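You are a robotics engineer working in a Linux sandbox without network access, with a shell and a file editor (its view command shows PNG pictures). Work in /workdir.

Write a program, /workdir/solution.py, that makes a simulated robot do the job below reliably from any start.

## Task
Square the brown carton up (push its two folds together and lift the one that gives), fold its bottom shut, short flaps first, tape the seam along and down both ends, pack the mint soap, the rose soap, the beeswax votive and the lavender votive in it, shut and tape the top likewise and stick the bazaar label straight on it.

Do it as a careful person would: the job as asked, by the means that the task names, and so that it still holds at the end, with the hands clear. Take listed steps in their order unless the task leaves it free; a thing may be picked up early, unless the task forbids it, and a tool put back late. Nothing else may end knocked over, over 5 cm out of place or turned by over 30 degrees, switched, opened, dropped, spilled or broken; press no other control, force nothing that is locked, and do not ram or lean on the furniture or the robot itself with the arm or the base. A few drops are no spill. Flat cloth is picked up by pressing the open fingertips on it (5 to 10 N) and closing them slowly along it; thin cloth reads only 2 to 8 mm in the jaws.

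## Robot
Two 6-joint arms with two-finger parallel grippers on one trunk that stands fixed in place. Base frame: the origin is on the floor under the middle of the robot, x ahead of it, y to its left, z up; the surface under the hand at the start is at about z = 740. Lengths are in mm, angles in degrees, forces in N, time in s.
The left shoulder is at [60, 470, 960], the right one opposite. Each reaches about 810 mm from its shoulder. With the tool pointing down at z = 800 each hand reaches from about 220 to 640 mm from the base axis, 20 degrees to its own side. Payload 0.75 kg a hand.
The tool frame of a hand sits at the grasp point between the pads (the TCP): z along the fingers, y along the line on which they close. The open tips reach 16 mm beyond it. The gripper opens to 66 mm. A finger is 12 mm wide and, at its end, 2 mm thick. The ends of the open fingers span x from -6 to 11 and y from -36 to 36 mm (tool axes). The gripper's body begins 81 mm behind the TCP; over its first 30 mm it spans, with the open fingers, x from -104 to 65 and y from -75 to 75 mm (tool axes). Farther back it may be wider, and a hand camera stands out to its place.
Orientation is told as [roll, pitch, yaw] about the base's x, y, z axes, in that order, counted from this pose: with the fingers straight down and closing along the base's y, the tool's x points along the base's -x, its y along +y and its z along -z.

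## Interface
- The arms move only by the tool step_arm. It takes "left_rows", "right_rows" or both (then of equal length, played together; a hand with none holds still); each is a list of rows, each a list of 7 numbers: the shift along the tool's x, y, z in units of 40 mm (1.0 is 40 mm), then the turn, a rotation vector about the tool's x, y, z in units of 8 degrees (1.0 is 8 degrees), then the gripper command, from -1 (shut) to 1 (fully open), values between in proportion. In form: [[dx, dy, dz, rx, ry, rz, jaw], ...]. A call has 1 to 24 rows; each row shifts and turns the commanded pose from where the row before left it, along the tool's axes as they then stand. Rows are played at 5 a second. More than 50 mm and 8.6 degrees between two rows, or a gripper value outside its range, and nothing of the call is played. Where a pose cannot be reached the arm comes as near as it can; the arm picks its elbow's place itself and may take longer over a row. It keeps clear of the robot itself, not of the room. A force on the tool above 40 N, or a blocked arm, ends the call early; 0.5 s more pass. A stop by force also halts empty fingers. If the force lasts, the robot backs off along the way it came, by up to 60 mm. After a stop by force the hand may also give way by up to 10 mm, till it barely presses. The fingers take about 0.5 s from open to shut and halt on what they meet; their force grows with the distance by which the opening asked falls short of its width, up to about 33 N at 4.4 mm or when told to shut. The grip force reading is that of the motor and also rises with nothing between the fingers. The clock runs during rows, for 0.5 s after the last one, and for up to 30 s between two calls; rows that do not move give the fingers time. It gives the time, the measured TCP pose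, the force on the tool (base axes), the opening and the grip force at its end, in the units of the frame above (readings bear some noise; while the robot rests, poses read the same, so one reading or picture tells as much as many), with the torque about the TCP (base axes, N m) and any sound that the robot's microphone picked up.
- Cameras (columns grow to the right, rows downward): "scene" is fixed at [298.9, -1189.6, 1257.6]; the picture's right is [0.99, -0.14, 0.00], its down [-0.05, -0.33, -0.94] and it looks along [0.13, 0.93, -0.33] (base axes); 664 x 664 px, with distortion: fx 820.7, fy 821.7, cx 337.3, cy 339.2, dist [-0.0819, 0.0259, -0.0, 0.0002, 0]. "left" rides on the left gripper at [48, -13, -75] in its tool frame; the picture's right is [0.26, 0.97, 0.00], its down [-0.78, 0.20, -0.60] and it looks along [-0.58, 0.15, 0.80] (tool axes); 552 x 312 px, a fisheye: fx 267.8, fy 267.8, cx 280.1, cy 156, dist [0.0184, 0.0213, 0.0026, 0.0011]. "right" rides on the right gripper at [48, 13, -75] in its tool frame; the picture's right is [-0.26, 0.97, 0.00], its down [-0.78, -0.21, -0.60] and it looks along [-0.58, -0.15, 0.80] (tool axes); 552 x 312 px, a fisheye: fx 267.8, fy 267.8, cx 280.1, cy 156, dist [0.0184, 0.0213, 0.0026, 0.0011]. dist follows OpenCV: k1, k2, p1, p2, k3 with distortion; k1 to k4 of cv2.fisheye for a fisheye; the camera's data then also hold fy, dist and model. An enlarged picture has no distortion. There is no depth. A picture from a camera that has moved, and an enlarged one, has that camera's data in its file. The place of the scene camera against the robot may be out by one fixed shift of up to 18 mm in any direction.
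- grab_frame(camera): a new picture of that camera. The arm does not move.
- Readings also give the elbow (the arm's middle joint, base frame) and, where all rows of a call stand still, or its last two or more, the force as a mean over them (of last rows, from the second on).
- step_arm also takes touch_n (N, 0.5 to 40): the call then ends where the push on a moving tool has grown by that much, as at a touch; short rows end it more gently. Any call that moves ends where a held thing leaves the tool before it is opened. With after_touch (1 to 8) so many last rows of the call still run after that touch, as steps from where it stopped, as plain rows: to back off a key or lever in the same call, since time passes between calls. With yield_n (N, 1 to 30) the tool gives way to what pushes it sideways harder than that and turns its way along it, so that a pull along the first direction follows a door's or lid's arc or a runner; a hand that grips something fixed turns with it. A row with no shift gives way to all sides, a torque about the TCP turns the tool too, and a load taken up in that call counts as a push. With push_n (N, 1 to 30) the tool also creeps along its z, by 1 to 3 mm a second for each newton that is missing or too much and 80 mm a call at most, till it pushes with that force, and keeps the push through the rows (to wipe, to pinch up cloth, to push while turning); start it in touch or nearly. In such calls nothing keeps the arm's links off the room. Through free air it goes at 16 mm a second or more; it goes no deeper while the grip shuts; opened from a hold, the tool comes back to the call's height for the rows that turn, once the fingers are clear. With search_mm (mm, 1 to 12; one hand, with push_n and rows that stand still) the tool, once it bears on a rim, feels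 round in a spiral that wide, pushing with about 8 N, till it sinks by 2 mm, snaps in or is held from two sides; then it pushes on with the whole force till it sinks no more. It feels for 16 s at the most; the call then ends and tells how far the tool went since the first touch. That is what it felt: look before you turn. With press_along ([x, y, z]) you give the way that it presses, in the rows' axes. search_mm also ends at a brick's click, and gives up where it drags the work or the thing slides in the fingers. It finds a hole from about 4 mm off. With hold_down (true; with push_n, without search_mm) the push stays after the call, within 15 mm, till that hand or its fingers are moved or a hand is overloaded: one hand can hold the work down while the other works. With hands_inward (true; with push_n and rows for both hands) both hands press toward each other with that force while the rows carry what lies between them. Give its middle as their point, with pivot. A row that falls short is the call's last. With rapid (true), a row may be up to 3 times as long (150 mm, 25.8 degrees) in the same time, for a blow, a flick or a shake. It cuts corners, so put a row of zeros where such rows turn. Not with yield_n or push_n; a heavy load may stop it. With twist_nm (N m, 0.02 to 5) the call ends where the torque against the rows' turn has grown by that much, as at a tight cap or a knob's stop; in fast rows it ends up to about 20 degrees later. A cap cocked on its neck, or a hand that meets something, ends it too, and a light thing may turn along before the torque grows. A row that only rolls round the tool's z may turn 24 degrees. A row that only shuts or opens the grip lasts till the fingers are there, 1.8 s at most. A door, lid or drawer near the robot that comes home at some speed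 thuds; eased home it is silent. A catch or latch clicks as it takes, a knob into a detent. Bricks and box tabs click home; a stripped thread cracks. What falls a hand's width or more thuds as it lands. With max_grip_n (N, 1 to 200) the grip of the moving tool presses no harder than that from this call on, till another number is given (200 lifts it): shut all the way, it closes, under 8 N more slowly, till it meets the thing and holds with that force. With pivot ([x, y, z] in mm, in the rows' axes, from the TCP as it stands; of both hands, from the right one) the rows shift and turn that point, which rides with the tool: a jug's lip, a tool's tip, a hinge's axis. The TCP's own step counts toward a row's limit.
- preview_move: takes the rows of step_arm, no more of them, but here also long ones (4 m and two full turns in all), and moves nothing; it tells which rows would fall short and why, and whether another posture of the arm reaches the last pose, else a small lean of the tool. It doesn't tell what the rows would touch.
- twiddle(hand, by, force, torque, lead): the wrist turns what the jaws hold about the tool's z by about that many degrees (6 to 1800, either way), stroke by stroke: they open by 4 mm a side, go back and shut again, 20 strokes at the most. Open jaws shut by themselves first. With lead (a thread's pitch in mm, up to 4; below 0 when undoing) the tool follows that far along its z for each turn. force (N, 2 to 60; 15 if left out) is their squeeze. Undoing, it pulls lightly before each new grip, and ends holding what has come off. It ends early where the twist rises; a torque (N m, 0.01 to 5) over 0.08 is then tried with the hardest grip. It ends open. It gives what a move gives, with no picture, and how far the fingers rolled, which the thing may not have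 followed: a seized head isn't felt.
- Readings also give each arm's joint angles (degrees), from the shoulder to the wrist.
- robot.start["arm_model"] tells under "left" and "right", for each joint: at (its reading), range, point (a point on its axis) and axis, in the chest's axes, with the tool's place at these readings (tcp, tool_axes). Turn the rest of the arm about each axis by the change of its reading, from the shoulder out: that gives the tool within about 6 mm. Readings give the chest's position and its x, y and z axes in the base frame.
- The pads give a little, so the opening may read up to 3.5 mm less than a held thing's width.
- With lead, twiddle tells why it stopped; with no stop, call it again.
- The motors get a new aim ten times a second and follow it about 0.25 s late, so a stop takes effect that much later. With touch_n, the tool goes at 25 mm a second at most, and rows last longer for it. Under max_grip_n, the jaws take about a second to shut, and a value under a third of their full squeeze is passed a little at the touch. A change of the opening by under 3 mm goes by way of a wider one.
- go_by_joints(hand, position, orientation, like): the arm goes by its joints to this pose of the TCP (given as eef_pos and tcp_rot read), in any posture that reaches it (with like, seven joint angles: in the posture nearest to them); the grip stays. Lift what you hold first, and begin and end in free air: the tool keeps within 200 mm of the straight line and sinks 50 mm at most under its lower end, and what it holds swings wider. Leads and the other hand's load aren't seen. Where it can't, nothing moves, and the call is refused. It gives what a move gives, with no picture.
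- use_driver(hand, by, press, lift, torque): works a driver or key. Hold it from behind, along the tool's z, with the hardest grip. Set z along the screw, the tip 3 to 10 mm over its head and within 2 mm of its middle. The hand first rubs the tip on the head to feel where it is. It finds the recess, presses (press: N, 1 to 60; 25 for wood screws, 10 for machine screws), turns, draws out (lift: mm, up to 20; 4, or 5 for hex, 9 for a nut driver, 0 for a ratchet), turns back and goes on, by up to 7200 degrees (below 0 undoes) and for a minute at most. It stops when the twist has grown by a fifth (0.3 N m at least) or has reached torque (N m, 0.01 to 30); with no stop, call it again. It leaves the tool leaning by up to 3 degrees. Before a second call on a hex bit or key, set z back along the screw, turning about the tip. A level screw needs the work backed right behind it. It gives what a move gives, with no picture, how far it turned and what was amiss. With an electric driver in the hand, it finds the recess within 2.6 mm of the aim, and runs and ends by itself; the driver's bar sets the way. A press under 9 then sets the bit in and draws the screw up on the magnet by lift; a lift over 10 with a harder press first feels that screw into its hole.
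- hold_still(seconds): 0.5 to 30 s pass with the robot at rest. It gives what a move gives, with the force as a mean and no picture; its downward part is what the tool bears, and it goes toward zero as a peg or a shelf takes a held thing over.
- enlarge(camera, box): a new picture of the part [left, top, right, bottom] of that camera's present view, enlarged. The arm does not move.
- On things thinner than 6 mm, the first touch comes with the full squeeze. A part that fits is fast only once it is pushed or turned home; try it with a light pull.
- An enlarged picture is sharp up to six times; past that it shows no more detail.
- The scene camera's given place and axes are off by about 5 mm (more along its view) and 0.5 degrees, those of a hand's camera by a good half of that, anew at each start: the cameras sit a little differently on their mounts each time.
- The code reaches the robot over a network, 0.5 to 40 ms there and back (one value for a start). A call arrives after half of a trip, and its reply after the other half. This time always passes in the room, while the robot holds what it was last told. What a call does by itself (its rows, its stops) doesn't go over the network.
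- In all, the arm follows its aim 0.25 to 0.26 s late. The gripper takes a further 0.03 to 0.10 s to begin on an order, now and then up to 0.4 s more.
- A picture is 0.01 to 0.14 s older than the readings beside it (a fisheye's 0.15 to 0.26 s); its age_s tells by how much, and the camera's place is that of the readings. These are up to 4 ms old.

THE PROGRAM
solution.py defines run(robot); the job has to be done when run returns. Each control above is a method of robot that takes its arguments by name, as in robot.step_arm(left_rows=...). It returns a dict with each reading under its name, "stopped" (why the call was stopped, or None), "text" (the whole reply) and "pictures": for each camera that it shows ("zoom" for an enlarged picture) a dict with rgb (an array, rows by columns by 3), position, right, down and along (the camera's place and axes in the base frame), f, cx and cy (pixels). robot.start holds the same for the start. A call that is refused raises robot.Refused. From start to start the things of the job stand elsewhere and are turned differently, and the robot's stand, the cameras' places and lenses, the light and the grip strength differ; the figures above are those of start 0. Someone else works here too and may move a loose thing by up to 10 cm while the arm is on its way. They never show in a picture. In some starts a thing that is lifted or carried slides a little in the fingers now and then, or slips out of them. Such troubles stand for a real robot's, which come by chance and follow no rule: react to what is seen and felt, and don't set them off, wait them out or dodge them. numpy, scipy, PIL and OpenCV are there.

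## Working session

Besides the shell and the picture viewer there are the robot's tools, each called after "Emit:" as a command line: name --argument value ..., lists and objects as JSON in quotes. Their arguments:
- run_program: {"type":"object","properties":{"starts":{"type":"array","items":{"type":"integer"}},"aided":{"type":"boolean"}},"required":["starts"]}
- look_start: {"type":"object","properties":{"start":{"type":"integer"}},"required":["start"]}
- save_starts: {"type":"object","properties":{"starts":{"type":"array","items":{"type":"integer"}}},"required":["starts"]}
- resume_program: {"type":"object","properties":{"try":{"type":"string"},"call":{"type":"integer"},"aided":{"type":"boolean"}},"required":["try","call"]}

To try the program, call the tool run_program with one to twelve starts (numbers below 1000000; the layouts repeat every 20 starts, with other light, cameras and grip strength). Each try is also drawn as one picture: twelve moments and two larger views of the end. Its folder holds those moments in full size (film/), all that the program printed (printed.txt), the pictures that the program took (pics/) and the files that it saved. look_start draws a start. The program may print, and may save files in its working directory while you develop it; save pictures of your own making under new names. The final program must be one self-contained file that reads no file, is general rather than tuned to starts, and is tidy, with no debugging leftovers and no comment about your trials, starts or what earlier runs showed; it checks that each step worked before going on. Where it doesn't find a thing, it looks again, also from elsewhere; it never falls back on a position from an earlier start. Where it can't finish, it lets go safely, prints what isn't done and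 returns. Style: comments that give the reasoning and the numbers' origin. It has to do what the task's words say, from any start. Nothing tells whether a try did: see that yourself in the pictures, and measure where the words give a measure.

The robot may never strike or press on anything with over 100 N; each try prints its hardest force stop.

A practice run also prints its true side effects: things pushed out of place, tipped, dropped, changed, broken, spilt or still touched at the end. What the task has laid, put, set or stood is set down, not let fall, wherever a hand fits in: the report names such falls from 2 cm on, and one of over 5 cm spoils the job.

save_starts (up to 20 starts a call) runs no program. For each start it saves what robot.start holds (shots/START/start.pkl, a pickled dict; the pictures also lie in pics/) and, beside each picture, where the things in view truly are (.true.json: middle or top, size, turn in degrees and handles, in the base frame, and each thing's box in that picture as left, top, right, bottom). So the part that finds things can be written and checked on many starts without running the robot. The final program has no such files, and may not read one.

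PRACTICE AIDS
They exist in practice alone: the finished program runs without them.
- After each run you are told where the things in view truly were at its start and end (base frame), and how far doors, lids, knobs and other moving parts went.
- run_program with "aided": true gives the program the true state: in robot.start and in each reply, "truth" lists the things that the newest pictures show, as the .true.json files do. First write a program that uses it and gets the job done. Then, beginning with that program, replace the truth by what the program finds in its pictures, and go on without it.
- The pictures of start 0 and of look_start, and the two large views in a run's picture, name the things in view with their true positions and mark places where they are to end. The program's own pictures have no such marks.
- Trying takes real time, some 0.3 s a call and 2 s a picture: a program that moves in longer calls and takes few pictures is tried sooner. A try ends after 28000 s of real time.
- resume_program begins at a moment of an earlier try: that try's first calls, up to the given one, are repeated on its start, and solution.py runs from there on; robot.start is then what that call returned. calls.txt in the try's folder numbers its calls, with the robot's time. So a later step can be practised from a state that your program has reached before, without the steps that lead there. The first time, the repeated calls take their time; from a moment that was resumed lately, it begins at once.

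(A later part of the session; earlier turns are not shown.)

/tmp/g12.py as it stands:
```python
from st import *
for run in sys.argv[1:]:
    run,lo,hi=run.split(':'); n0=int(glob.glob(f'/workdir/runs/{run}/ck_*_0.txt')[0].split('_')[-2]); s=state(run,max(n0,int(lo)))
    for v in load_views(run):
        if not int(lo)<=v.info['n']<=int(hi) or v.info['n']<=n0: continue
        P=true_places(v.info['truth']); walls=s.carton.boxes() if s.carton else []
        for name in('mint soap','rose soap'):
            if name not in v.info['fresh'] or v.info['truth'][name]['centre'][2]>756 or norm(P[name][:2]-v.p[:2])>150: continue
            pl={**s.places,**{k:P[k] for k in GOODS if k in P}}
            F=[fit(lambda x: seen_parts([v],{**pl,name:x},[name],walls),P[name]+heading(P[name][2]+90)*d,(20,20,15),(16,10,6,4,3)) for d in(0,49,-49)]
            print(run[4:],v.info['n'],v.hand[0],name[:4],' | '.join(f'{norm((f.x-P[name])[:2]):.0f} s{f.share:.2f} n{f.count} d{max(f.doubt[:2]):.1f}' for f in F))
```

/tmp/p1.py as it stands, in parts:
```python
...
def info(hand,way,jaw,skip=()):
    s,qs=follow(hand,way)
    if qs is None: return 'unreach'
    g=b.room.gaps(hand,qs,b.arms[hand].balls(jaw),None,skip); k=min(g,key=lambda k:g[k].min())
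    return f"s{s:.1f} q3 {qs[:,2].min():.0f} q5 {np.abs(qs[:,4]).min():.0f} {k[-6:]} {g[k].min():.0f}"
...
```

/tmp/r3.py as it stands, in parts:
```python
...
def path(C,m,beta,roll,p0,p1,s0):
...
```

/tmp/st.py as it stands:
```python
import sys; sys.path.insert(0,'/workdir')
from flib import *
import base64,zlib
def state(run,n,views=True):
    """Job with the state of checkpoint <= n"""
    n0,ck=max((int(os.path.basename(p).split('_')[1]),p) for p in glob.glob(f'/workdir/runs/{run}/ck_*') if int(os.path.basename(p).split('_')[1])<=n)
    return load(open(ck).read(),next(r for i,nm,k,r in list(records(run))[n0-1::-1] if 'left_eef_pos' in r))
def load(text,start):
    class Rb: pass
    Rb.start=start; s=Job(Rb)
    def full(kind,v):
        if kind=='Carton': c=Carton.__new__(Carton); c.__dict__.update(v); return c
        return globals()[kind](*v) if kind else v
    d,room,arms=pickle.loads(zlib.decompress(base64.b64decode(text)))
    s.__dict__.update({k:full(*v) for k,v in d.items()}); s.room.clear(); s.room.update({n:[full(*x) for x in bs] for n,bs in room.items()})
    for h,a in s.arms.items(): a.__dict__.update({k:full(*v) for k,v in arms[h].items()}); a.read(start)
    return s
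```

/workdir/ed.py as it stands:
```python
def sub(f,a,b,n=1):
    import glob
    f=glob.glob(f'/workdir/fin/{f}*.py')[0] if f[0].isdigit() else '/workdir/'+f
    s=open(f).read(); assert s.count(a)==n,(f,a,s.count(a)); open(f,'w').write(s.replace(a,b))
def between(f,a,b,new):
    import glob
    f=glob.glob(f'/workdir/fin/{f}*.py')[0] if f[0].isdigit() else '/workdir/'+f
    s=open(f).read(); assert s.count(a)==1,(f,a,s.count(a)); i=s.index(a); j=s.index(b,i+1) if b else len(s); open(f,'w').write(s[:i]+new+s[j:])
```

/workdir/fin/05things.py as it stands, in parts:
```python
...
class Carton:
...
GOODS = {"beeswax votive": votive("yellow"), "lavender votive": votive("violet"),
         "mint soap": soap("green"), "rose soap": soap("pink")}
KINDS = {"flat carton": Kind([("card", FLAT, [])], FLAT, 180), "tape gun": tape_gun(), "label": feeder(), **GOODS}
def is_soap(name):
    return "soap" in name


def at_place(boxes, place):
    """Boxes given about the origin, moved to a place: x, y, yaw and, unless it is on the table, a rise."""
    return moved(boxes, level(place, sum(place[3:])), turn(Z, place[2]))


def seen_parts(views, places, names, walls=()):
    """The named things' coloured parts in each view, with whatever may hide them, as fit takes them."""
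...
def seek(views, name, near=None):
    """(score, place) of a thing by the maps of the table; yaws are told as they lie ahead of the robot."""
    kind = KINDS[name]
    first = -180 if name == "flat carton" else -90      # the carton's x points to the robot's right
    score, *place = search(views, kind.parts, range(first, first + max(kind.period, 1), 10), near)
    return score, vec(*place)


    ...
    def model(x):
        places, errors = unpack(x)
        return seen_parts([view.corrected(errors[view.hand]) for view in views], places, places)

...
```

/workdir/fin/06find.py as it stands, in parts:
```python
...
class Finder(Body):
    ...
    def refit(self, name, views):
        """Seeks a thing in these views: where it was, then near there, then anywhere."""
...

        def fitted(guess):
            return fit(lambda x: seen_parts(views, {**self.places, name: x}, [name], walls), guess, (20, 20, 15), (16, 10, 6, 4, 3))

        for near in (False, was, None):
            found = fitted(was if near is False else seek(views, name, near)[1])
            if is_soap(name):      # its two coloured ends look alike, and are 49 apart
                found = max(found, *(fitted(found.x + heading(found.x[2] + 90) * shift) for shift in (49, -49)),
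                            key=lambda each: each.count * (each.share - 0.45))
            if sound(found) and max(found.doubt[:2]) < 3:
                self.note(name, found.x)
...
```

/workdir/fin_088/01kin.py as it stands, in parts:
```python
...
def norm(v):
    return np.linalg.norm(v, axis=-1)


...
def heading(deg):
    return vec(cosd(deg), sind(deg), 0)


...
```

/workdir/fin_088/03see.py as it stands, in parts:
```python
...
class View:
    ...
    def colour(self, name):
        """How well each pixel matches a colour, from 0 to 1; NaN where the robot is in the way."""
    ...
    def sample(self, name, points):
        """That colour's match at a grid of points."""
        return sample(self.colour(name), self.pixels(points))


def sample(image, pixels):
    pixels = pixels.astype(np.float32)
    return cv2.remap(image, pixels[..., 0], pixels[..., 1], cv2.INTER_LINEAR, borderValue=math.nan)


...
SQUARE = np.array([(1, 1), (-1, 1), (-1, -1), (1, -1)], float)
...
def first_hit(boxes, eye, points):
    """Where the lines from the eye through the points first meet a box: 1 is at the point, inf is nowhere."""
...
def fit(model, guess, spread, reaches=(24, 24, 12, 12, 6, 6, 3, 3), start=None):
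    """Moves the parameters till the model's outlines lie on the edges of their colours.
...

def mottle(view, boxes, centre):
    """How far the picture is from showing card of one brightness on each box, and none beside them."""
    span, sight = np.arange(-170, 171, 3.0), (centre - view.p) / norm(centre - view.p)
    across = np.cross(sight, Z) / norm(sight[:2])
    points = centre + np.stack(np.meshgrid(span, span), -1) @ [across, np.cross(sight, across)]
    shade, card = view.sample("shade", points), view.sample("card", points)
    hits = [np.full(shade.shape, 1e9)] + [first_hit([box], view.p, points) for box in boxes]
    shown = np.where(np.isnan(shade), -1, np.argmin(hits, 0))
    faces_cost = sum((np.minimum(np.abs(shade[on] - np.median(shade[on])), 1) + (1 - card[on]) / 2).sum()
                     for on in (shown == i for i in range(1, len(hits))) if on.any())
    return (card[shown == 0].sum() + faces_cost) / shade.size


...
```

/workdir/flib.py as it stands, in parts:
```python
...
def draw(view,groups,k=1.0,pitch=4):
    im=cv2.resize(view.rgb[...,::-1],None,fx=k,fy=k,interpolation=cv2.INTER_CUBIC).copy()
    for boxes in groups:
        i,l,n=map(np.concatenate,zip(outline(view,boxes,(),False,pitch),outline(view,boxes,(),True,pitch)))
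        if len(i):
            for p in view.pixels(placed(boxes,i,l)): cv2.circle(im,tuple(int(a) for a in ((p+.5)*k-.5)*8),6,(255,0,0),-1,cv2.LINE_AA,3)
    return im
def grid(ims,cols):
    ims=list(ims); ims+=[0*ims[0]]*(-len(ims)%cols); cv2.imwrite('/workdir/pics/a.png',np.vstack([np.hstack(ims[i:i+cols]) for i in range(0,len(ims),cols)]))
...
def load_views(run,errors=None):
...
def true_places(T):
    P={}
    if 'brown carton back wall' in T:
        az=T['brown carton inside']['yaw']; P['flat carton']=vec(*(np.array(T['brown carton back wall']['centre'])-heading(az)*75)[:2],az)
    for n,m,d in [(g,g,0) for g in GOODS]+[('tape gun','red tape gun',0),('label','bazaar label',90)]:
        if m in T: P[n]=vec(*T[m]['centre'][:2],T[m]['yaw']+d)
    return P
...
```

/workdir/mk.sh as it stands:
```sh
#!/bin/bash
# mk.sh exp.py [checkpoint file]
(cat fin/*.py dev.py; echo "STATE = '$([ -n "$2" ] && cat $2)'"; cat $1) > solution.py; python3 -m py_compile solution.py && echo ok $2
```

```bash
cd /tmp && ls /workdir/runs | grep 089; timeout 550 python3 g12.py 088_start13:540:600 089_start1:0:200 089_start17:0:200 089_start21:0:200 2>&1 | head -80
```

```text
089_start0
089_start1
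089_start12
089_start13
089_start17
089_start21
089_start32
089_start33
089_start37
089_start6
start13 551 l mint 1 s0.51 n22 d0.3 | 52 s0.12 n7 d1.0 | 48 s0.89 n16 d0.6
start13 558 r mint 4 s0.97 n28 d0.6 | 49 s0.49 n28 d0.5 | 49 s0.00 n0 d20.0
start13 561 r mint 3 s0.83 n19 d0.6 | 48 s0.50 n19 d0.6 | 49 s0.00 n0 d20.0
start13 567 l mint 4 s0.95 n39 d0.6 | 50 s0.62 n16 d1.2 | 50 s0.40 n16 d1.5
start13 573 r mint 4 s0.83 n19 d0.6 | 48 s0.45 n19 d0.6 | 49 s0.00 n0 d20.0
start13 579 l mint 4 s0.98 n42 d0.6 | 51 s0.63 n17 d1.2 | 49 s0.39 n15 d1.4
start13 585 r mint 4 s0.83 n19 d0.6 | 48 s0.49 n19 d0.6 | 49 s0.00 n0 d20.0
start13 591 l mint 4 s0.95 n41 d0.6 | 50 s0.63 n17 d1.2 | 50 s0.38 n15 d1.3
start13 599 l mint 0 s0.00 n0 d20.0 | 49 s0.00 n0 d20.0 | 49 s0.00 n0 d20.0
start1 50 r rose 8 s0.52 n28 d0.3 | 43 s0.68 n19 d0.8 | 50 s0.52 n36 d0.5
start1 55 r rose 6 s0.61 n43 d0.3 | 44 s0.44 n21 d0.9 | 60 s0.24 n11 d1.4
start1 59 r rose 9 s0.55 n28 d0.3 | 42 s0.78 n21 d0.8 | 52 s0.43 n30 d0.5
start1 64 r rose 6 s0.83 n57 d0.3 | 45 s0.47 n23 d1.1 | 61 s0.30 n14 d1.5
start17 50 r mint 2 s1.00 n51 d0.3 | 48 s0.54 n22 d0.8 | 51 s0.30 n16 d2.4
start17 65 r mint 4 s0.60 n24 d0.6 | 47 s0.84 n21 d0.6 | 52 s0.09 n5 d2.7
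start21 50 r rose 8 s0.90 n43 d0.3 | 46 s0.82 n18 d0.7 | 52 s0.41 n28 d0.6
start21 72 r rose 5 s0.46 n19 d0.3 | 54 s0.88 n14 d0.6 | 48 s0.28 n19 d0.7
```

```bash
cd /tmp && cat st.py; sed -n 1,200p /workdir/flib.py
```

```text
import sys; sys.path.insert(0,'/workdir')
from flib import *
import base64,zlib
def state(run,n,views=True):
    """Job with the state of checkpoint <= n"""
    n0,ck=max((int(os.path.basename(p).split('_')[1]),p) for p in glob.glob(f'/workdir/runs/{run}/ck_*') if int(os.path.basename(p).split('_')[1])<=n)
    return load(open(ck).read(),next(r for i,nm,k,r in list(records(run))[n0-1::-1] if 'left_eef_pos' in r))
def load(text,start):
    class Rb: pass
    Rb.start=start; s=Job(Rb)
    def full(kind,v):
        if kind=='Carton': c=Carton.__new__(Carton); c.__dict__.update(v); return c
        return globals()[kind](*v) if kind else v
    d,room,arms=pickle.loads(zlib.decompress(base64.b64decode(text)))
    s.__dict__.update({k:full(*v) for k,v in d.items()}); s.room.clear(); s.room.update({n:[full(*x) for x in bs] for n,bs in room.items()})
    for h,a in s.arms.items(): a.__dict__.update({k:full(*v) for k,v in arms[h].items()}); a.read(start)
    return s
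import json,glob,pickle,sys,time,os
for f in sorted(glob.glob('/workdir/fin/*.py')): exec(compile(open(f).read(),f,'exec'))
np.set_printoptions(suppress=True,linewidth=200,precision=1)
def truth(s):
    T={}
    for f in glob.glob(f'/workdir/shots/{s}/pics/*.true.json'):
        d=json.load(open(f))
        for t in (d if isinstance(d,list) else d['things']): T[t['name']]=t
    return T
def draw(view,groups,k=1.0,pitch=4):
    im=cv2.resize(view.rgb[...,::-1],None,fx=k,fy=k,interpolation=cv2.INTER_CUBIC).copy()
    for boxes in groups:
        i,l,n=map(np.concatenate,zip(outline(view,boxes,(),False,pitch),outline(view,boxes,(),True,pitch)))
        if len(i):
            for p in view.pixels(placed(boxes,i,l)): cv2.circle(im,tuple(int(a) for a in ((p+.5)*k-.5)*8),6,(255,0,0),-1,cv2.LINE_AA,3)
    return im
def grid(ims,cols):
    ims=list(ims); ims+=[0*ims[0]]*(-len(ims)%cols); cv2.imwrite('/workdir/pics/a.png',np.vstack([np.hstack(ims[i:i+cols]) for i in range(0,len(ims),cols)]))
def records(run,name='rec.pkl'):
    f=open(sorted(glob.glob(f'/workdir/runs/{run}') or glob.glob(f'/workdir/runs/{run}*'))[-1]+'/'+name,'rb')
    while True:
        try: yield pickle.load(f)
        except EOFError: return
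def load_views(run,errors=None):
    out=[]
    for d in records(run,'views.pkl'):
        h=d['hand']; rd,op,er=d['arms'][h]
        E={k:Errors.of(a[2]) if errors is None else errors[k] for k,a in d['arms'].items()}
        v=View(d['pic'],h,*rd).corrected(E[h])
        for k,(r,o,_) in d['arms'].items():
            pts,rad=arm_balls(k,r[2]+E[k].joints,hand_balls(k,o)); v.hide(pts[0],rad)
        v.info=d; out.append(v)
    return out
def true_places(T):
    P={}
    if 'brown carton back wall' in T:
        az=T['brown carton inside']['yaw']; P['flat carton']=vec(*(np.array(T['brown carton back wall']['centre'])-heading(az)*75)[:2],az)
    for n,m,d in [(g,g,0) for g in GOODS]+[('tape gun','red tape gun',0),('label','bazaar label',90)]:
        if m in T: P[n]=vec(*T[m]['centre'][:2],T[m]['yaw']+d)
    return P
def cal(s):
    pl,E=pickle.load(open(f'/tmp/cal{s}.pkl','rb')); return pl,{h:Errors.of(E[h]) for h in E}
def trace(run,a,b):
    """(n, name, kwargs, reply, {hand:(tip,axes)}) with the calibrated errors"""
    E=None
    for d in records(run,'views.pkl'): E={k:Errors.of(x[2]) for k,x in d['arms'].items()}
    for n,name,k,r in records(run):
        if a<=n<=b and 'left_eef_pos' in r:
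            out={}
            for h in SIDE:
                arm=Arm(h,r); arm.correct(E[h]); out[h]=(arm.tip,arm.axes)
            yield n,name,k,r,out

def versus(c,info,end):
    """errors of a fitted standing carton against the fresh truth: per flap (hinge error, angle error)"""
    out=[]
    for n in ('left','right','front','back'):
        m=f'brown carton {n} {end} flap'
        if m in info['truth']:
            t=info['truth'][m]; k=min(range(4),key=lambda k:norm(c.hinge(k)-t['pivot'])); out.append((k,c.hinge(k)-t['pivot'],round(t['now']),round(c.folds[k]-t['now'])))
    return ' '.join(f'{k}:{d.round()} {a}{e:+d}' for k,d,a,e in sorted(out,key=lambda o:o[0]))
```

```bash
cd /tmp && cat > g13.py <<'E'
from st import *
ims=[]
for a in sys.argv[1:]:
    run,n,name=a.split(':'); name+=' soap'
    v=next(v for v in load_views(run) if v.info['n']==int(n)); P=true_places(v.info['truth'])
    f=fit(lambda x: seen_parts([v],{name:x},[name],[]),P[name],(20,20,15),(16,10,6,4,3))
    im=draw(v,[at_place(KINDS[name].parts[0][1],f.x)],1.0)
    m=np.nan_to_num(v.colour(KINDS[name].parts[0][0]),nan=.3)
    ims+=[im,cv2.cvtColor(np.uint8(m*255),cv2.COLOR_GRAY2BGR)]
grid(ims,2)
E
python3 g13.py 089_start21:72:rose 089_start17:65:mint 089_start1:50:rose 088_start13:561:mint
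```

```text
(no output)
```

View /workdir/pics/a.png

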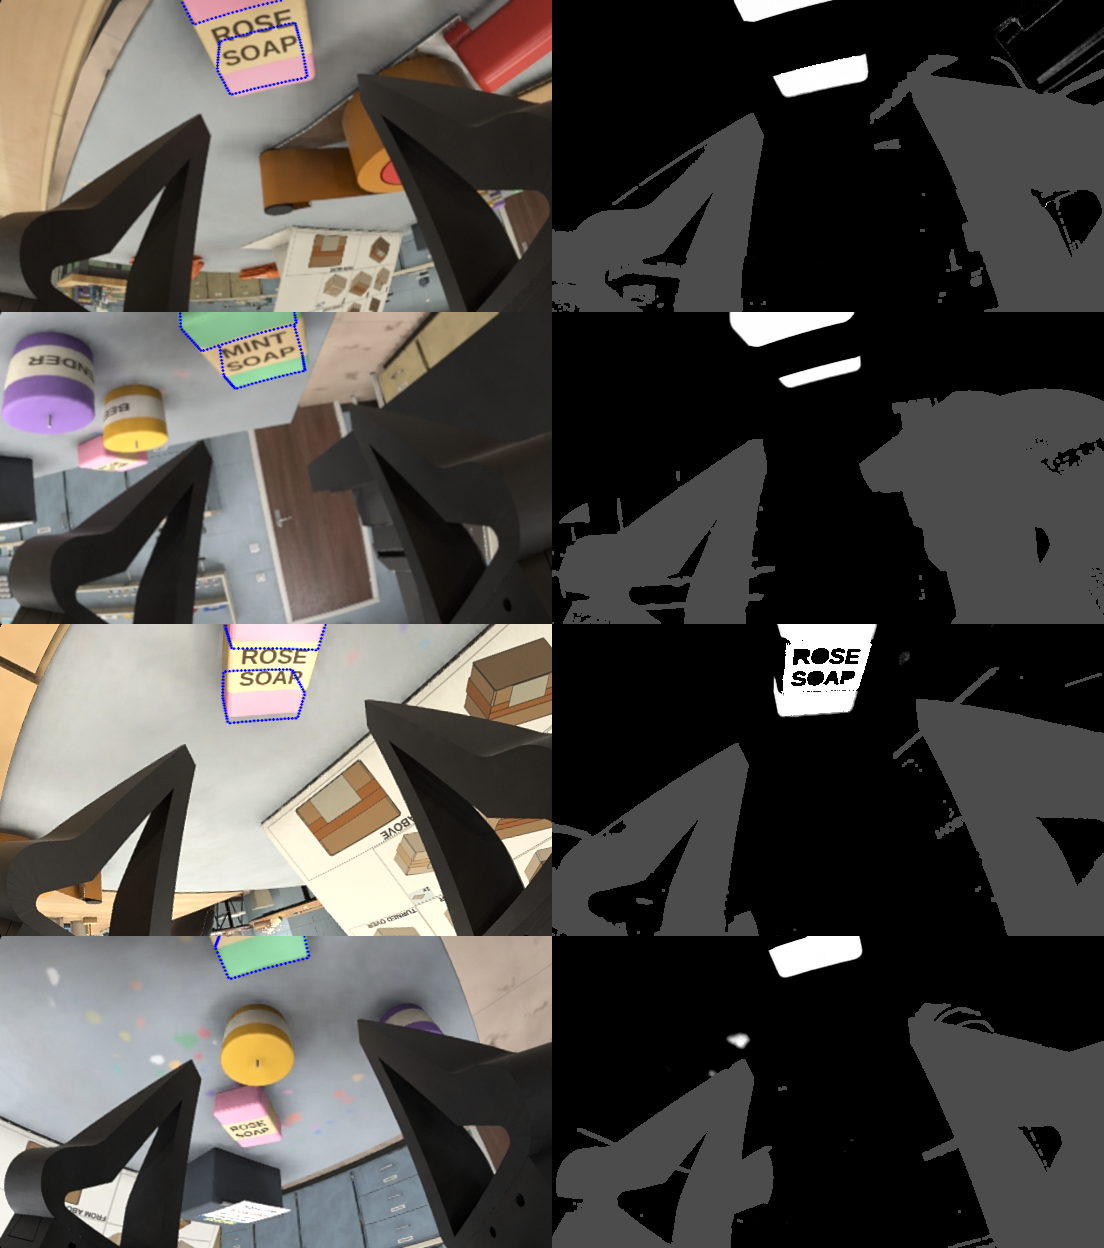

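```bash
cd /workdir && cat > /tmp/e1.py <<'E'
from ed import *
sub('06','''        def fitted(guess):
            return fit(lambda x: seen_parts(views, {**self.places, name: x}, [name], walls), guess, (20, 20, 15), (16, 10, 6, 4, 3))

        for near in (False, was, None):
            found = fitted(was if near is False else seek(views, name, near)[1])
            if is_soap(name):      # its two coloured ends look alike, and are 49 apart
                found = max(found, *(fitted(found.x + heading(found.x[2] + 90) * shift) for shift in (49, -49)),
                            key=lambda each: each.count * (each.share - 0.45))
''','''        def model(place):
            return seen_parts(views, {**self.places, name: place}, [name], walls)

        def fitted(guess):
            return fit(model, guess, (20, 20, 15), (16, 10, 6, 4, 3))

        for near in (False, was, None):
            found = fitted(was if near is False else seek(views, name, near)[1])
            for shift in (49, -49) * is_soap(name):      # its two ends are that far apart, and one may pass for the other
                other = found.x + heading(found.x[2] + 90) * shift
                if colour_shown(model(other)) > colour_shown(model(found.x)) + 1:
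                    found = fitted(other)
''')
sub('03','''def mottle(''','''def colour_shown(parts):
    """Of four points on top of each box, those that show its colour count a half, and those that do not, minus a half."""
    total = 0.0
    for view, colour, boxes, screens in parts:
        tops = np.array([box.p + ((SQUARE @ [X, Y] / 2 + Z) * box.half) @ box.R.T for box in boxes])
        total += np.nansum((view.sample(colour, tops) - 0.5) * (first_hit(screens, view.p, tops) > 0.99))
    return total


def mottle(''')
E
PYTHONPATH=. python3 /tmp/e1.py; cat > /tmp/g12.py <<'E'
from st import *
from multiprocessing import Pool
def one(run):
    out=[]
    n0=min(int(p.split('_')[-2]) for p in glob.glob(f'/workdir/runs/{run}/ck_*'))
    for v in load_views(run):
        if v.info['n']<=n0: continue
        P=true_places(v.info['truth'])
        for name in('mint soap','rose soap'):
            if name not in v.info['fresh'] or v.info['truth'][name]['centre'][2]>756 or norm(P[name][:2]-v.p[:2])>150 or v.p[2]>1010: continue
            s=state(run,v.info['n']); r=[]
            for d in (0,49,-49):
                s.places.update({k:P[k] for k in GOODS if k in P and k in s.places}); s.places[name]=P[name]+heading(P[name][2]+90)*d
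                r.append(round(norm((s.places[name]-P[name])[:2])) if s.refit(name,[v]) and 0 else None)
                r[-1]=round(norm((s.places[name]-P[name])[:2]))
            out.append(f"{run} {v.info['n']}{v.hand[0]} {name[:4]} {r}")
    return out
R=[os.path.basename(p) for a in sys.argv[1:] for p in glob.glob(f'/workdir/runs/{a}_start*')]
with Pool(8) as p:
    A=[l for o in p.map(one,R) for l in o]
import ast
bad=[l for l in A if ast.literal_eval(l[l.index('['):])[0]>12]
print(len(A),'true start wrong:',len(bad)); print('\n'.join(bad))
bad=[l for l in A if max(ast.literal_eval(l[l.index('['):]))>12]; print('any wrong',len(bad)); print('\n'.join(bad[:30]))
E
cd /tmp; nproc; timeout 570 python3 g12.py 088 089
```

```text
2
179 true start wrong: 0

any wrong 64
088_start8 46l mint [0, 49, 49]
088_start8 46l rose [2, 49, 49]
088_start8 61l mint [0, 49, 49]
088_start11 49l rose [0, 49, 49]
088_start11 92l mint [0, 49, 49]
088_start11 92l rose [0, 49, 49]
088_start3 92l mint [0, 49, 49]
088_start3 92l rose [0, 49, 49]
088_start16 510l rose [0, 49, 49]
088_start19 87l rose [0, 49, 49]
088_start19 109l mint [0, 49, 49]
088_start15 83l rose [0, 49, 49]
088_start15 132l rose [0, 49, 49]
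088_start15 656r rose [0, 49, 49]
088_start15 669r rose [0, 49, 49]
088_start13 50l rose [0, 49, 49]
088_start13 68l mint [0, 49, 49]
088_start13 78l mint [0, 49, 49]
088_start13 471l mint [0, 49, 49]
088_start13 489l mint [0, 49, 49]
088_start13 492l mint [0, 49, 49]
088_start13 492l rose [0, 49, 49]
088_start13 507l mint [0, 49, 49]
088_start13 507l rose [0, 49, 49]
088_start13 509l mint [0, 49, 49]
088_start13 509l rose [0, 49, 49]
088_start13 514l mint [0, 49, 49]
088_start13 514l rose [0, 49, 49]
088_start13 530l mint [0, 49, 49]
088_start13 530l rose [0, 49, 49]
```

```bash
cd /tmp; sed -i 's/r.append(round(norm((s.places\[name\]-P\[name\])\[:2\])) if s.refit(name,\[v\]) and 0 else None)/r.append(round(norm((s.places[name]-P[name])[:2])) if s.refit(name,[v]) else -1)/; /r\[-1\]=round/d' g12.py; timeout 570 python3 g12.py 088 089
```

```text
179 true start wrong: 0

any wrong 1
089_start17 65r mint [4, 47, 4]
```

```bash
cd /workdir && grep -l "left the tool" runs/0[78]*/log.txt | while read f; do echo "$f: $(grep -c 'left the tool' $f) $(grep -B1 'left the tool' $f | grep -v 'left the tool' | cut -c1-50 | tr '\n' '|' | cut -c1-200)"; done; ls runs/088_start3; tail -20 runs/088_start3/log.txt | cut -c1-220; cat x1.py
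```

```text
runs/074_start5/log.txt: 2    [174] right crease a short flap: gap 5 worth 3 |
runs/079_start9/log.txt: 2    [160] see [ 374. -189.  117.   87.   86.   -1. |--|   [612] see [ 335. -223.  131.   92.   39.  -22. |
runs/080_start13/log.txt: 1    [159] see [ 365. -185.  125.   86.   55.   -3. |
runs/082_start0/log.txt: 1    [145] see [ 380. -192.  132.   87.   45.   -0. |
runs/082_start13/log.txt: 1    [161] see [ 377. -162.  149.   86.   47.   -1. |
runs/082_start5/log.txt: 1    [208] see [ 414. -192.  128.   88.   88.   -5. |
runs/083_start0/log.txt: 1   [152] crease_short 2|
runs/083_start12/log.txt: 1 
runs/083_start14/log.txt: 1   [229] crease_short 2|
runs/083_start18/log.txt: 1   [253] crease_short 2|
runs/083_start2/log.txt: 2   [167] crease_short 0|--|  [178] crease_short 0|
runs/084_start2/log.txt: 1   [196] crease_short 0|
runs/084_start9/log.txt: 1   [214] crease_short 2|
runs/086_start7/log.txt: 1   [168] crease_short 0|
runs/087_start12/log.txt: 1   [44] take lavender votive|
runs/087_start14/log.txt: 1   [189] crease_short 0|
runs/087_start5/log.txt: 1   [217] crease_short 2|
runs/088_start1/log.txt: 1   [234] crease_short 2|
runs/088_start13/log.txt: 1   [192] crease_short 0|
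runs/088_start15/log.txt: 2   [252] crease_short 0|--|  [650] take mint soap|
runs/088_start16/log.txt: 1   [148] crease_short 0|
runs/088_start3/log.txt: 2   [959] heard thud|
runs/088_start8/log.txt: 2   [187] crease_short 0|--|  [236] crease_short 2|
calls.txt
ck_1017_13.txt
ck_1028_14.txt
ck_1029_15.txt
ck_127_1.txt
ck_140_2.txt
ck_219_3.txt
ck_399_4.txt
ck_421_5.txt
ck_438_6.txt
ck_44_0.txt
ck_482_7.txt
ck_533_8.txt
ck_568_9.txt
ck_623_10.txt
ck_691_11.txt
ck_985_12.txt
film
film.png
log.txt
pics
printed.txt
rec.pkl
s1028_ldown.jpg
s399_bottom.jpg
s623_votive.jpg
s982_skip.jpg
s985_hetop.jpg
solution.py
tape.pkl
views.pkl
  [921] heard snap, rip
    [931] fit_gun (array([-48., -18.,  -7.,  51.,  -0.,   0.]), np.float64(0.64)) 0
    [931] steer -9 0
    [938] fit_gun (array([-50., -17.,  -5.,  49.,   0.,  -3.]), np.float64(0.51)) 0
    [938] steer -13 0
    [948] fit_gun (array([-50., -17.,  -5.,  45.,   0.,  -2.]), np.float64(0.52)) 0
    [948] steer -25 0
    [955] press_wall -10.5 2
  [956] heard rip, snap, rip
  [957] heard snap
  [959] heard thud
  [959] STOP stopped in row 24 (right hand): the held thing left the tool; the commanded pose
[959] trouble in shut and tape the top : the right hand was stopped: stopped in row 24 (right hand): the held thing left the tool; the commanded pose is now the measured one
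[981] SKIP shut and tape the top the tape gun is not to be seen
[984] t=2007 shut and tape the top | inside nan -45.0 tilt nan walls [87.5, 87.5, 92.5] bottom [89.7, 89.7, 90.0, 90.0] top [90.2, 90.2, 90.3, 90.1]
  [985] peel_label
   [998] see [ 402. -193.  132.   92.   90.   78.   93.   92.] 0.74 115
    [1003] see_label (np.float64(1.2623450402133471), np.float64(132.46689049622114), array([ 402.4, -193.4,  844.8]), {'centre': [429.0, -177.0, 969.0], 'yaw': -136.0, 'tilt': 34}) 0
    [1027] see_label (np.float64(-0.6638856713700534), np.float64(132.46689049622114), array([ 402.4, -193.4,  844.8]), {'centre': [414.0, -149.0, 845.0], 'yaw': -138.0, 'tilt': 0}) 0
[1029] t=2099 DONE
@guarded
def run(b):
    b.survey(); b.save('0')
    kept=[block(b.spot, SEAM, (LONG + 70, WIDE + 70, 1)), flat_outline(b.places['flat carton'], 10)]
    take=b.take
    def tk(name,plan,grip):
        r=take(name,plan,grip); log(f'[{b.n}] take',name,plan.hand,tuple(int(x) for x in grip),round(plan.gap),r,b.arms[plan.hand].opening); return r
    b.take=tk
    for name in b.hemmed_in():
        p=next(b.grip_plans(name),None)
        if p and (p[1].side or p[1].lean>40 or p[1].beyond or p[1].turn%15):
            try: log(name,b.relocate(name,kept),b.places[name].round(),b.truth[name]['centre'],b.truth[name]['yaw'])
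            except Trouble as e: log('trouble',e); b.let_go()
    b.park(*SIDE); b.save('1')
    rng=np.random.default_rng(int(b.left.at[0]*1000))
    for i in range(3):
        b.take_gun()
        b.note_carton(Carton.standing(*b.spot[:2],SEAM,90,90,90,90,90,0,0,0,0)); b.aside=0
        plan=b.choose('right',[([b.rolling(*m) for m in STRIP_START+STRIP_MIDDLE+STRIP_END],0)],22,('carton',))
        vias=b.room.route('right',b.right.q,plan.qs[0],b.right.balls(22),b.other('right'))
        rows=[e for a,c in zip([b.right.q]+vias,vias) for e in b.right.glide(a,c,SHUT,200)]
        k=int(rng.uniform(0.1,0.95)*len(rows)); b.drop_gun()
        b.play({'right':rows[:k]+[r._replace(jaw=OPEN) for r in rows[k:k+3]]},may_stop=True)
        b.move('right',Row(jaw=OPEN),STAY,Row(b.right.p+Z*40),may_stop=True)
        b.carton=None
        for n in list(b.room):
            if n.startswith('carton'): del b.room[n]
        at=b.right.at; b.park('right'); b.look('right')
        g=b.truth['red tape gun']; log(f'[{b.n}] drop',k,len(rows),at.round(),{k:v for k,v in g.items() if k not in('name','box')})
        c=level(vec(*g['centre']),TABLE_Z)
        if g['centre'][2]<700: break
        b.look_at('right',c,380); b.look_at('right',c+vec(40,30,0),380,90,25); b.snap('gun',c+Z*30,200)
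        if g['tilt']>8: break
        b.note('tape gun',vec(*g['centre'][:2],g['yaw']))
```

```bash
cd /workdir && grep -A12 "take lavender votive" runs/087_start12/log.txt | head -30 | cut -c1-200; echo; grep -A14 "\[650\] take mint" runs/088_start15/log.txt | cut -c1-200; cat dry.py | head -80
```

```text
  [44] take lavender votive
  [53] STOP stopped in row 3 (left hand): the held thing left the tool; the commanded pose i
  [57] take lavender votive
   [57] left grip the lavender votive: gap -2 worth -20 az -26 lean 43
   [65] left set the lavender votive down: gap 15 worth 9 az -165 lean 32
  [85] push_open
   [117] see [456.  22. -92.  80.] 0.88 266
   [129] see [ 390. -202.  133.   79.    3.    2.   -1.   -4.] 0.89 242
  [129] bend left 0
   [131] left bend a flap: gap 2 worth -8 az -48 lean 88
   [151] see [ 378. -167.  153.   86.   39.    2.   -1.   -5.] 0.88 299
  [151] crease_short 0
   [160] see [ 367. -157.  152.   88.   98.    0.   -2.   -5.] 0.91 281
  [160] carry False
   [178] see [ 400. -196.  134.   87.  101.    0.    0.   -4.] 0.88 238
--
  [552] take lavender votive
   [561] right set the lavender votive down: gap 4 worth -0 az -165 lean 26
    [578] see_packed True 0
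   [583] see [ 391. -193.  130.   93.    2.  -25.   -1.  -21.] 0.86 263
[583] t=1151 pack the lavender votive [ 13.4  27.2 -28.4] yaw -4 tilt 6
  [584] bend left 0
   [610] see [ 364. -162.  130.   92.   47.  -25.   -0.  -21.] 0.85 287
  [610] crease_short 0
   [619] see [ 363. -159.  130.   92.   80.  -25.   -0.  -21.] 0.87 291
  [619] crease_short 0
   [627] see [ 362. -158.  130.   92.   88.  -25.   -0.  -21.] 0.89 285
  [627] bend right 2
   [648] see [ 385. -186.  130.   92.   85.  -25.   42.  -21.] 0.85 260

  [650] take mint soap
  [659] STOP stopped in row 3 (right hand): the held thing left the tool; the commanded pose 
  [663] take mint soap
   [672] right set the mint soap down: gap 19 worth 5 az 75 lean 24
  [683] take mint soap
   [689] right set the mint soap down: gap 6 worth -9 az 70 lean 26
    [702] see_packed True 0
   [707] see [ 399. -200.  133.   93.    3.  -20.   -1.  -30.] 0.82 291
[707] t=1412 pack the mint soap [ 33.9 -21.7 -32.4] yaw 26 tilt 5
  [707] take rose soap
   [716] right set the rose soap down: gap 7 worth 4 az -119 lean 26
    [730] see_packed True 0
   [735] see [ 399. -199.  133.   93.    3.  -20.   -1.  -32.] 0.81 264
[735] t=1463 pack the rose soap [-36.7  25.3 -32.4] yaw -161 tilt 0
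  [735] take beeswax votive
"""kinematic dry run of the plans: python3 dry.py layouts..."""
exec(open('/workdir/flib.py').read())
st=pickle.load(open('/workdir/shots/0/start.pkl','rb'))
class M: start=st
LAY=pickle.load(open('/workdir/layouts.pkl','rb'))
def tape_contrast(v,c): return np.ones(100)
class Dry(Job):
    rows=0; out=[]; width=46
    def play(s,rows,may_stop=False,**o):
        for h,some in rows.items():
            a=s.arms[h]; st=a.steps(some); a.played(st,a.encode(st)[1],None,False); a.at,a.axes,a.joints=a.p,a.R,a.q; a.opening=max(a.jaw,s.width if a.jaw<1 else 0)
        s.rows+=len(some)+2.5
    def look(s,h):
        class W:
            def sample(s,*a): return np.ones((4,4))
        return W()
    def refit(s,n,v): s.note(n,s.places[n]); return True
    def feel(s,*a,**k): return True
    def fit_carton(s,views,make,guesses,spread): return Fit(guesses[0],1,100,np.zeros(12))
    def see_label(s,m,h): s.look_at('right',m,280,s.carton.yaw,25); return 0
    def see_packed(s,n,p): s.note(n,np.r_[p,FLOOR]); return True
    def push_open(s,l,r,u,k): s.move('left',*l.way); s.move('right',*r.way,Row(r.way[-1].p+Z*100))
    def take_gun(s): s.width=22; super().take_gun(); s.width=46
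    def lay_strip(s): super().lay_strip(); s.width=46; s.n_strips+=1
    n_strips=0
    def fit_gun(s): return Fit(vec(*GRIP,53,0,0),1,50,0)
    def is_taped(s):
        if s.n_strips==0: return False
        r=super().is_taped(); s.n_strips=0; return r
    def see_gun_in_hand(s):
        p,R=s.gun; s.right.load=np.column_stack([p+GUN_BALLS[:,:3]@R.T,GUN_BALLS[:,3]]); return True
    def roll(s,*m,**k):
        s.width=24 if m[-1][:2]==(90,-9) else 22; r=super().roll(*m,**k); return r+X*20*(m[-1][:2]==(-122,9))-Z*9*(m[-1][0]==124)
    def why(s,plan):
        g=s.room.gaps(plan.hand,plan.qs,s.arms[plan.hand].balls(plan.way[-1].jaw or 0),s.other(plan.hand)); z=plan.way[0].R
        return f' az{azimuth(z[:,2]):.0f} lean{np.degrees(np.arccos(-z[2,2])):.0f} x{z[2,0]:.1f} '+' '.join(f'{n[-7:]}={v.min():.0f}@{v.argmin()}/{len(v)}' for n,v in g.items() if v.min()<8)
    def begin(s,plan,what):
        if plan and (plan.gap<4 or plan.worth<-5 or V): s.out.append(f'{plan.hand[0]}:{what}:{plan.gap:.0f}/{plan.worth:.0f}'+(s.why(plan) if V else ''))
        if what.startswith('set the') and 'carton wall 0' not in s.room or what.startswith('set') and plan and plan.way[0].p[2]<900: s.out.append('MOVE '+what[8:12])
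        return super().begin(plan,what)
def setup(n):
    b=Dry(M); P,b.edges=LAY[n]; b.out=[]
    for k in P: b.note(k,P[k])
    for h in SIDE: a=b.arms[h]; a.q=a.posture(PARK[h].p,PARK[h].R,a.q); a.at,a.axes=a.p,a.R=a.pose(a.q); a.joints=a.q
    return b
V=os.environ.get('V')
if __name__=='__main__':
  for n in map(int,sys.argv[1:]):
    b=setup(n); t0=time.time()
    try:
        for what,step in b.steps()[1:]:
            t=time.time(); step()
            if time.time()-t>25: b.out.append(f'[{what} {time.time()-t:.0f}s]')
    except Trouble as e: b.out.append(f'TROUBLE {what}: {e}')
    print(n,f'{time.time()-t0:.0f}s sim {b.rows/5:.0f}',' | '.join(b.out),flush=True)
```

View /workdir/runs/088_start3/s982_skip.jpg

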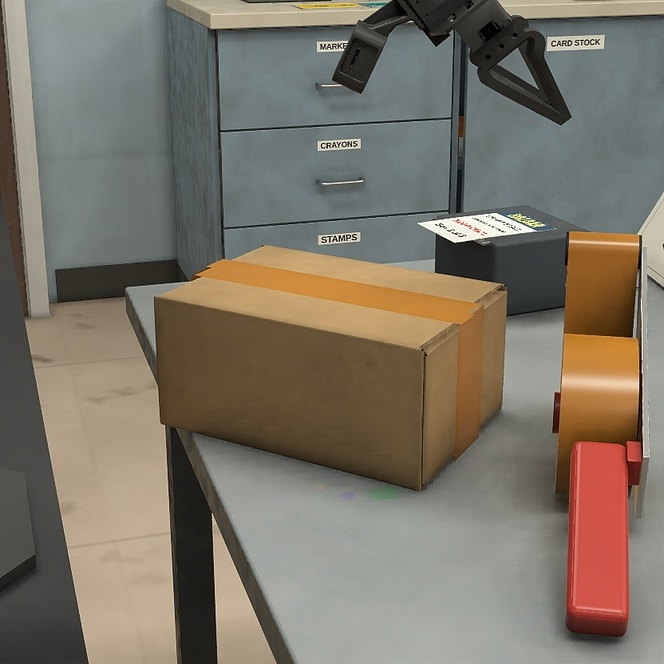

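```bash
cd /tmp && cat g8.py; python3 g8.py 088_start3 925 960 2>&1 | cut -c1-200
```

```text
import sys; sys.path.insert(0,'/tmp'); from d2 import *
run,a,b=sys.argv[1],int(sys.argv[2]),int(sys.argv[3])
for n,name,k,r,o in trace(run,a,b):
    T={t['name']:t for t in r['truth']}
    if 'red tape gun' not in T: continue
    g=T['red tape gun']; tip,A=o['right']; p=tip-A[:,2]*16
    c=vec(*g['centre']); h=vec(*g['handles'][0])
    ax=unit(c-h)
    print(n,[(x[0],len(k[x+'_rows'])) for x in SIDE if x+'_rows' in k],'tcp',p.round(),'c',((c-p)@A).round(),'h',((h-p)@A).round(),'o',r['right_opening'],r['right_gripper_force'],r.get('heard'),g['tilt'],c.round())
925 [('r', 1)] tcp [ 526. -309. 1021.] c [ 29. -18.  33.] h [-28.   9. -39.] o 22.9 28.4 None 89 [ 533. -319.  975.]
926 [('r', 1)] tcp [ 526. -309. 1024.] c [ 29. -18.  34.] h [-28.  10. -38.] o 22.9 28.5 None 89 [ 533. -318.  978.]
927 [('r', 1)] tcp [ 525. -308. 1032.] c [ 29. -18.  33.] h [-28.   9. -38.] o 22.9 27.6 rip 90 [ 532. -317.  986.]
928 [('r', 1)] tcp [ 524. -305. 1036.] c [ 29. -17.  33.] h [-28.   9. -38.] o 23.0 28.1 None 90 [ 530. -313.  990.]
929 [('r', 1)] tcp [ 514. -285. 1039.] c [ 31. -14.  35.] h [-29.   3. -37.] o 21.7 27.9 None 88 [ 515. -291.  990.]
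930 [('r', 11)] tcp [ 506. -298. 1039.] c [ 32. -13.  34.] h [-28.   4. -38.] o 21.8 28.3 None 89 [ 509. -307.  991.]
932 [('r', 17)] tcp [ 402. -172. 1045.] c [ 32. -14.  32.] h [-29.   3. -40.] o 21.8 28.2 rip, rip, rip 89 [ 415. -194. 1006.]
933 [('l', 3)] tcp [ 401. -171. 1046.] c [ 31. -14.  33.] h [-29.   3. -40.] o 21.8 28.2 None 89 [ 416. -193. 1006.]
934 [('l', 24)] tcp [ 402. -171. 1046.] c [ 31. -14.  33.] h [-28.   3. -40.] o 21.7 28.2 None 89 [ 416. -193. 1006.]
935 [('l', 5)] tcp [ 402. -171. 1046.] c [ 31. -14.  33.] h [-28.   3. -40.] o 21.7 28.0 None 89 [ 416. -193. 1006.]
936 [('r', 24)] tcp [261. -13. 980.] c [ 32. -17.  30.] h [-28.   2. -42.] o 21.8 28.1 rip, rip 88 [287. -51. 972.]
937 [('r', 1)] tcp [258.  -9. 973.] c [ 31. -18.  30.] h [-27.   1. -43.] o 21.8 28.1 None 88 [285. -47. 967.]
939 [('l', 12)] tcp [254.  -8. 972.] c [ 32. -18.  28.] h [-31.   2. -40.] o 21.8 28.8 None 86 [278. -47. 967.]
940 [('r', 1)] tcp [255.  -3. 971.] c [ 32. -19.  27.] h [-32.   2. -40.] o 22.1 27.7 None 85 [279. -42. 967.]
941 [('r', 1)] tcp [255.   0. 971.] c [ 32. -18.  26.] h [-32.   2. -39.] o 22.1 27.9 None 85 [278. -39. 967.]
942 [('r', 1)] tcp [253.   3. 971.] c [ 32. -18.  27.] h [-32.   2. -40.] o 22.1 28.1 rip 85 [276. -36. 967.]
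943 [('r', 1)] tcp [250.   6. 971.] c [ 33. -18.  26.] h [-33.   3. -39.] o 22.1 28.2 None 85 [273. -34. 967.]
944 [('r', 1)] tcp [247.   9. 971.] c [ 33. -18.  27.] h [-32.   2. -40.] o 22.1 27.9 None 85 [270. -30. 966.]
945 [('r', 1)] tcp [244.  12. 970.] c [ 33. -18.  27.] h [-33.   3. -40.] o 22.1 27.9 None 85 [267. -28. 966.]
946 [('r', 1)] tcp [236.  16. 967.] c [ 33. -17.  27.] h [-31.   0. -39.] o 21.7 28.1 None 86 [259. -23. 960.]
947 [('r', 2)] tcp [236.  19. 957.] c [ 34. -16.  27.] h [-32.   0. -40.] o 21.6 28.1 None 86 [258. -21. 950.]
949 [('r', 4)] tcp [249.  29. 956.] c [ 34. -17.  27.] h [-32.  -0. -40.] o 21.7 27.7 None 87 [270. -12. 949.]
950 [('r', 2)] tcp [250.  28. 957.] c [ 34. -15.  27.] h [-32.  -1. -39.] o 21.7 28.2 None 87 [271. -12. 949.]
951 [('r', 2)] tcp [251.  28. 957.] c [ 34. -16.  27.] h [-31.  -2. -40.] o 22.1 27.6 None 87 [272. -13. 949.]
952 [('r', 2)] tcp [253.  26. 958.] c [ 35. -15.  28.] h [-32.  -2. -40.] o 21.7 27.8 rip 87 [273. -15. 949.]
953 [('r', 2)] tcp [254.  26. 958.] c [ 34. -15.  27.] h [-32.  -3. -40.] o 21.7 27.8 None 87 [274. -15. 949.]
954 [('r', 2)] tcp [259.  23. 959.] c [ 36. -13.  27.] h [-33.  -4. -38.] o 22.8 28.2 None 87 [277. -19. 948.]
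955 [('r', 2)] tcp [264.  21. 959.] c [ 37. -12.  26.] h [-35.  -5. -36.] o 23.3 27.8 rip 87 [280. -22. 948.]
956 [('r', 12)] tcp [265.  18. 912.] c [ 37. -12.  24.] h [-36.  -6. -36.] o 23.5 27.8 rip, snap, rip 87 [279. -24. 901.]
957 [('r', 20)] tcp [ 269.    5. 1070.] c [ 34. -12.  31.] h [-30.  -5. -39.] o 23.0 28.0 snap 84 [ 288.  -29. 1043.]
958 [('l', 9)] tcp [ 269.    5. 1070.] c [ 35. -13.  31.] h [-30.  -4. -39.] o 23.0 27.8 None 84 [ 288.  -30. 1043.]
959 [('r', 24)] tcp [ 559. -409.  986.] c [103. -55. 165.] h [  91. -148.  161.] o 0.0 19.6 thud 90 [ 520. -387.  789.]
960 [('r', 8)] tcp [ 558. -409. 1071.] c [131. -75. 242.] h [ 119. -169.  239.] o 0.0 19.2 None 90 [ 520. -387.  789.]
```

```bash
cd /workdir; (timeout 280 python3 dry.py 1 13 & timeout 280 python3 dry.py 17 3; wait) 2>&1 | cut -c1-400; ./mk.sh all.py
```

```text
1 56s sim 1043 MOVE lave | MOVE rose | l:reach the left fold:2/1 | l:bend a flap:-0/-8 | l:bend a flap:4/-15 | MOVE mint | r:set the mint soap down:6/-9 | MOVE bees | r:set the beeswax votive down:3/-12 | MOVE lave | r:set the lavender votive down:3/-1
17 63s sim 1062 r:grip the mint soap:12/-20 | MOVE mint | l:bend a flap:-0/-8 | l:bend a flap:4/-15 | r:set the mint soap down:3/-15 | MOVE bees | MOVE lave | MOVE rose | MOVE bees | r:set the beeswax votive down:3/-12 | MOVE lave | r:set the lavender votive down:3/-2
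13 63s sim 1091 l:grip the lavender votive:3/-9 | MOVE lave | l:bend a flap:-0/-8 | l:bend a flap:4/-15 | MOVE rose | MOVE lave | MOVE bees | MOVE mint | r:set the mint soap down:6/-9 | MOVE rose | r:set the beeswax votive down:3/-13 | MOVE lave | r:set the lavender votive down:3/-2
3 58s sim 1058 MOVE mint | r:set the rose soap down:7/-5 | MOVE rose | l:bend a flap:-0/-8 | l:bend a flap:4/-15 | MOVE mint | r:set the mint soap down:6/-9 | MOVE rose | r:set the beeswax votive down:3/-13 | MOVE lave | r:set the lavender votive down:3/-1
ok
```

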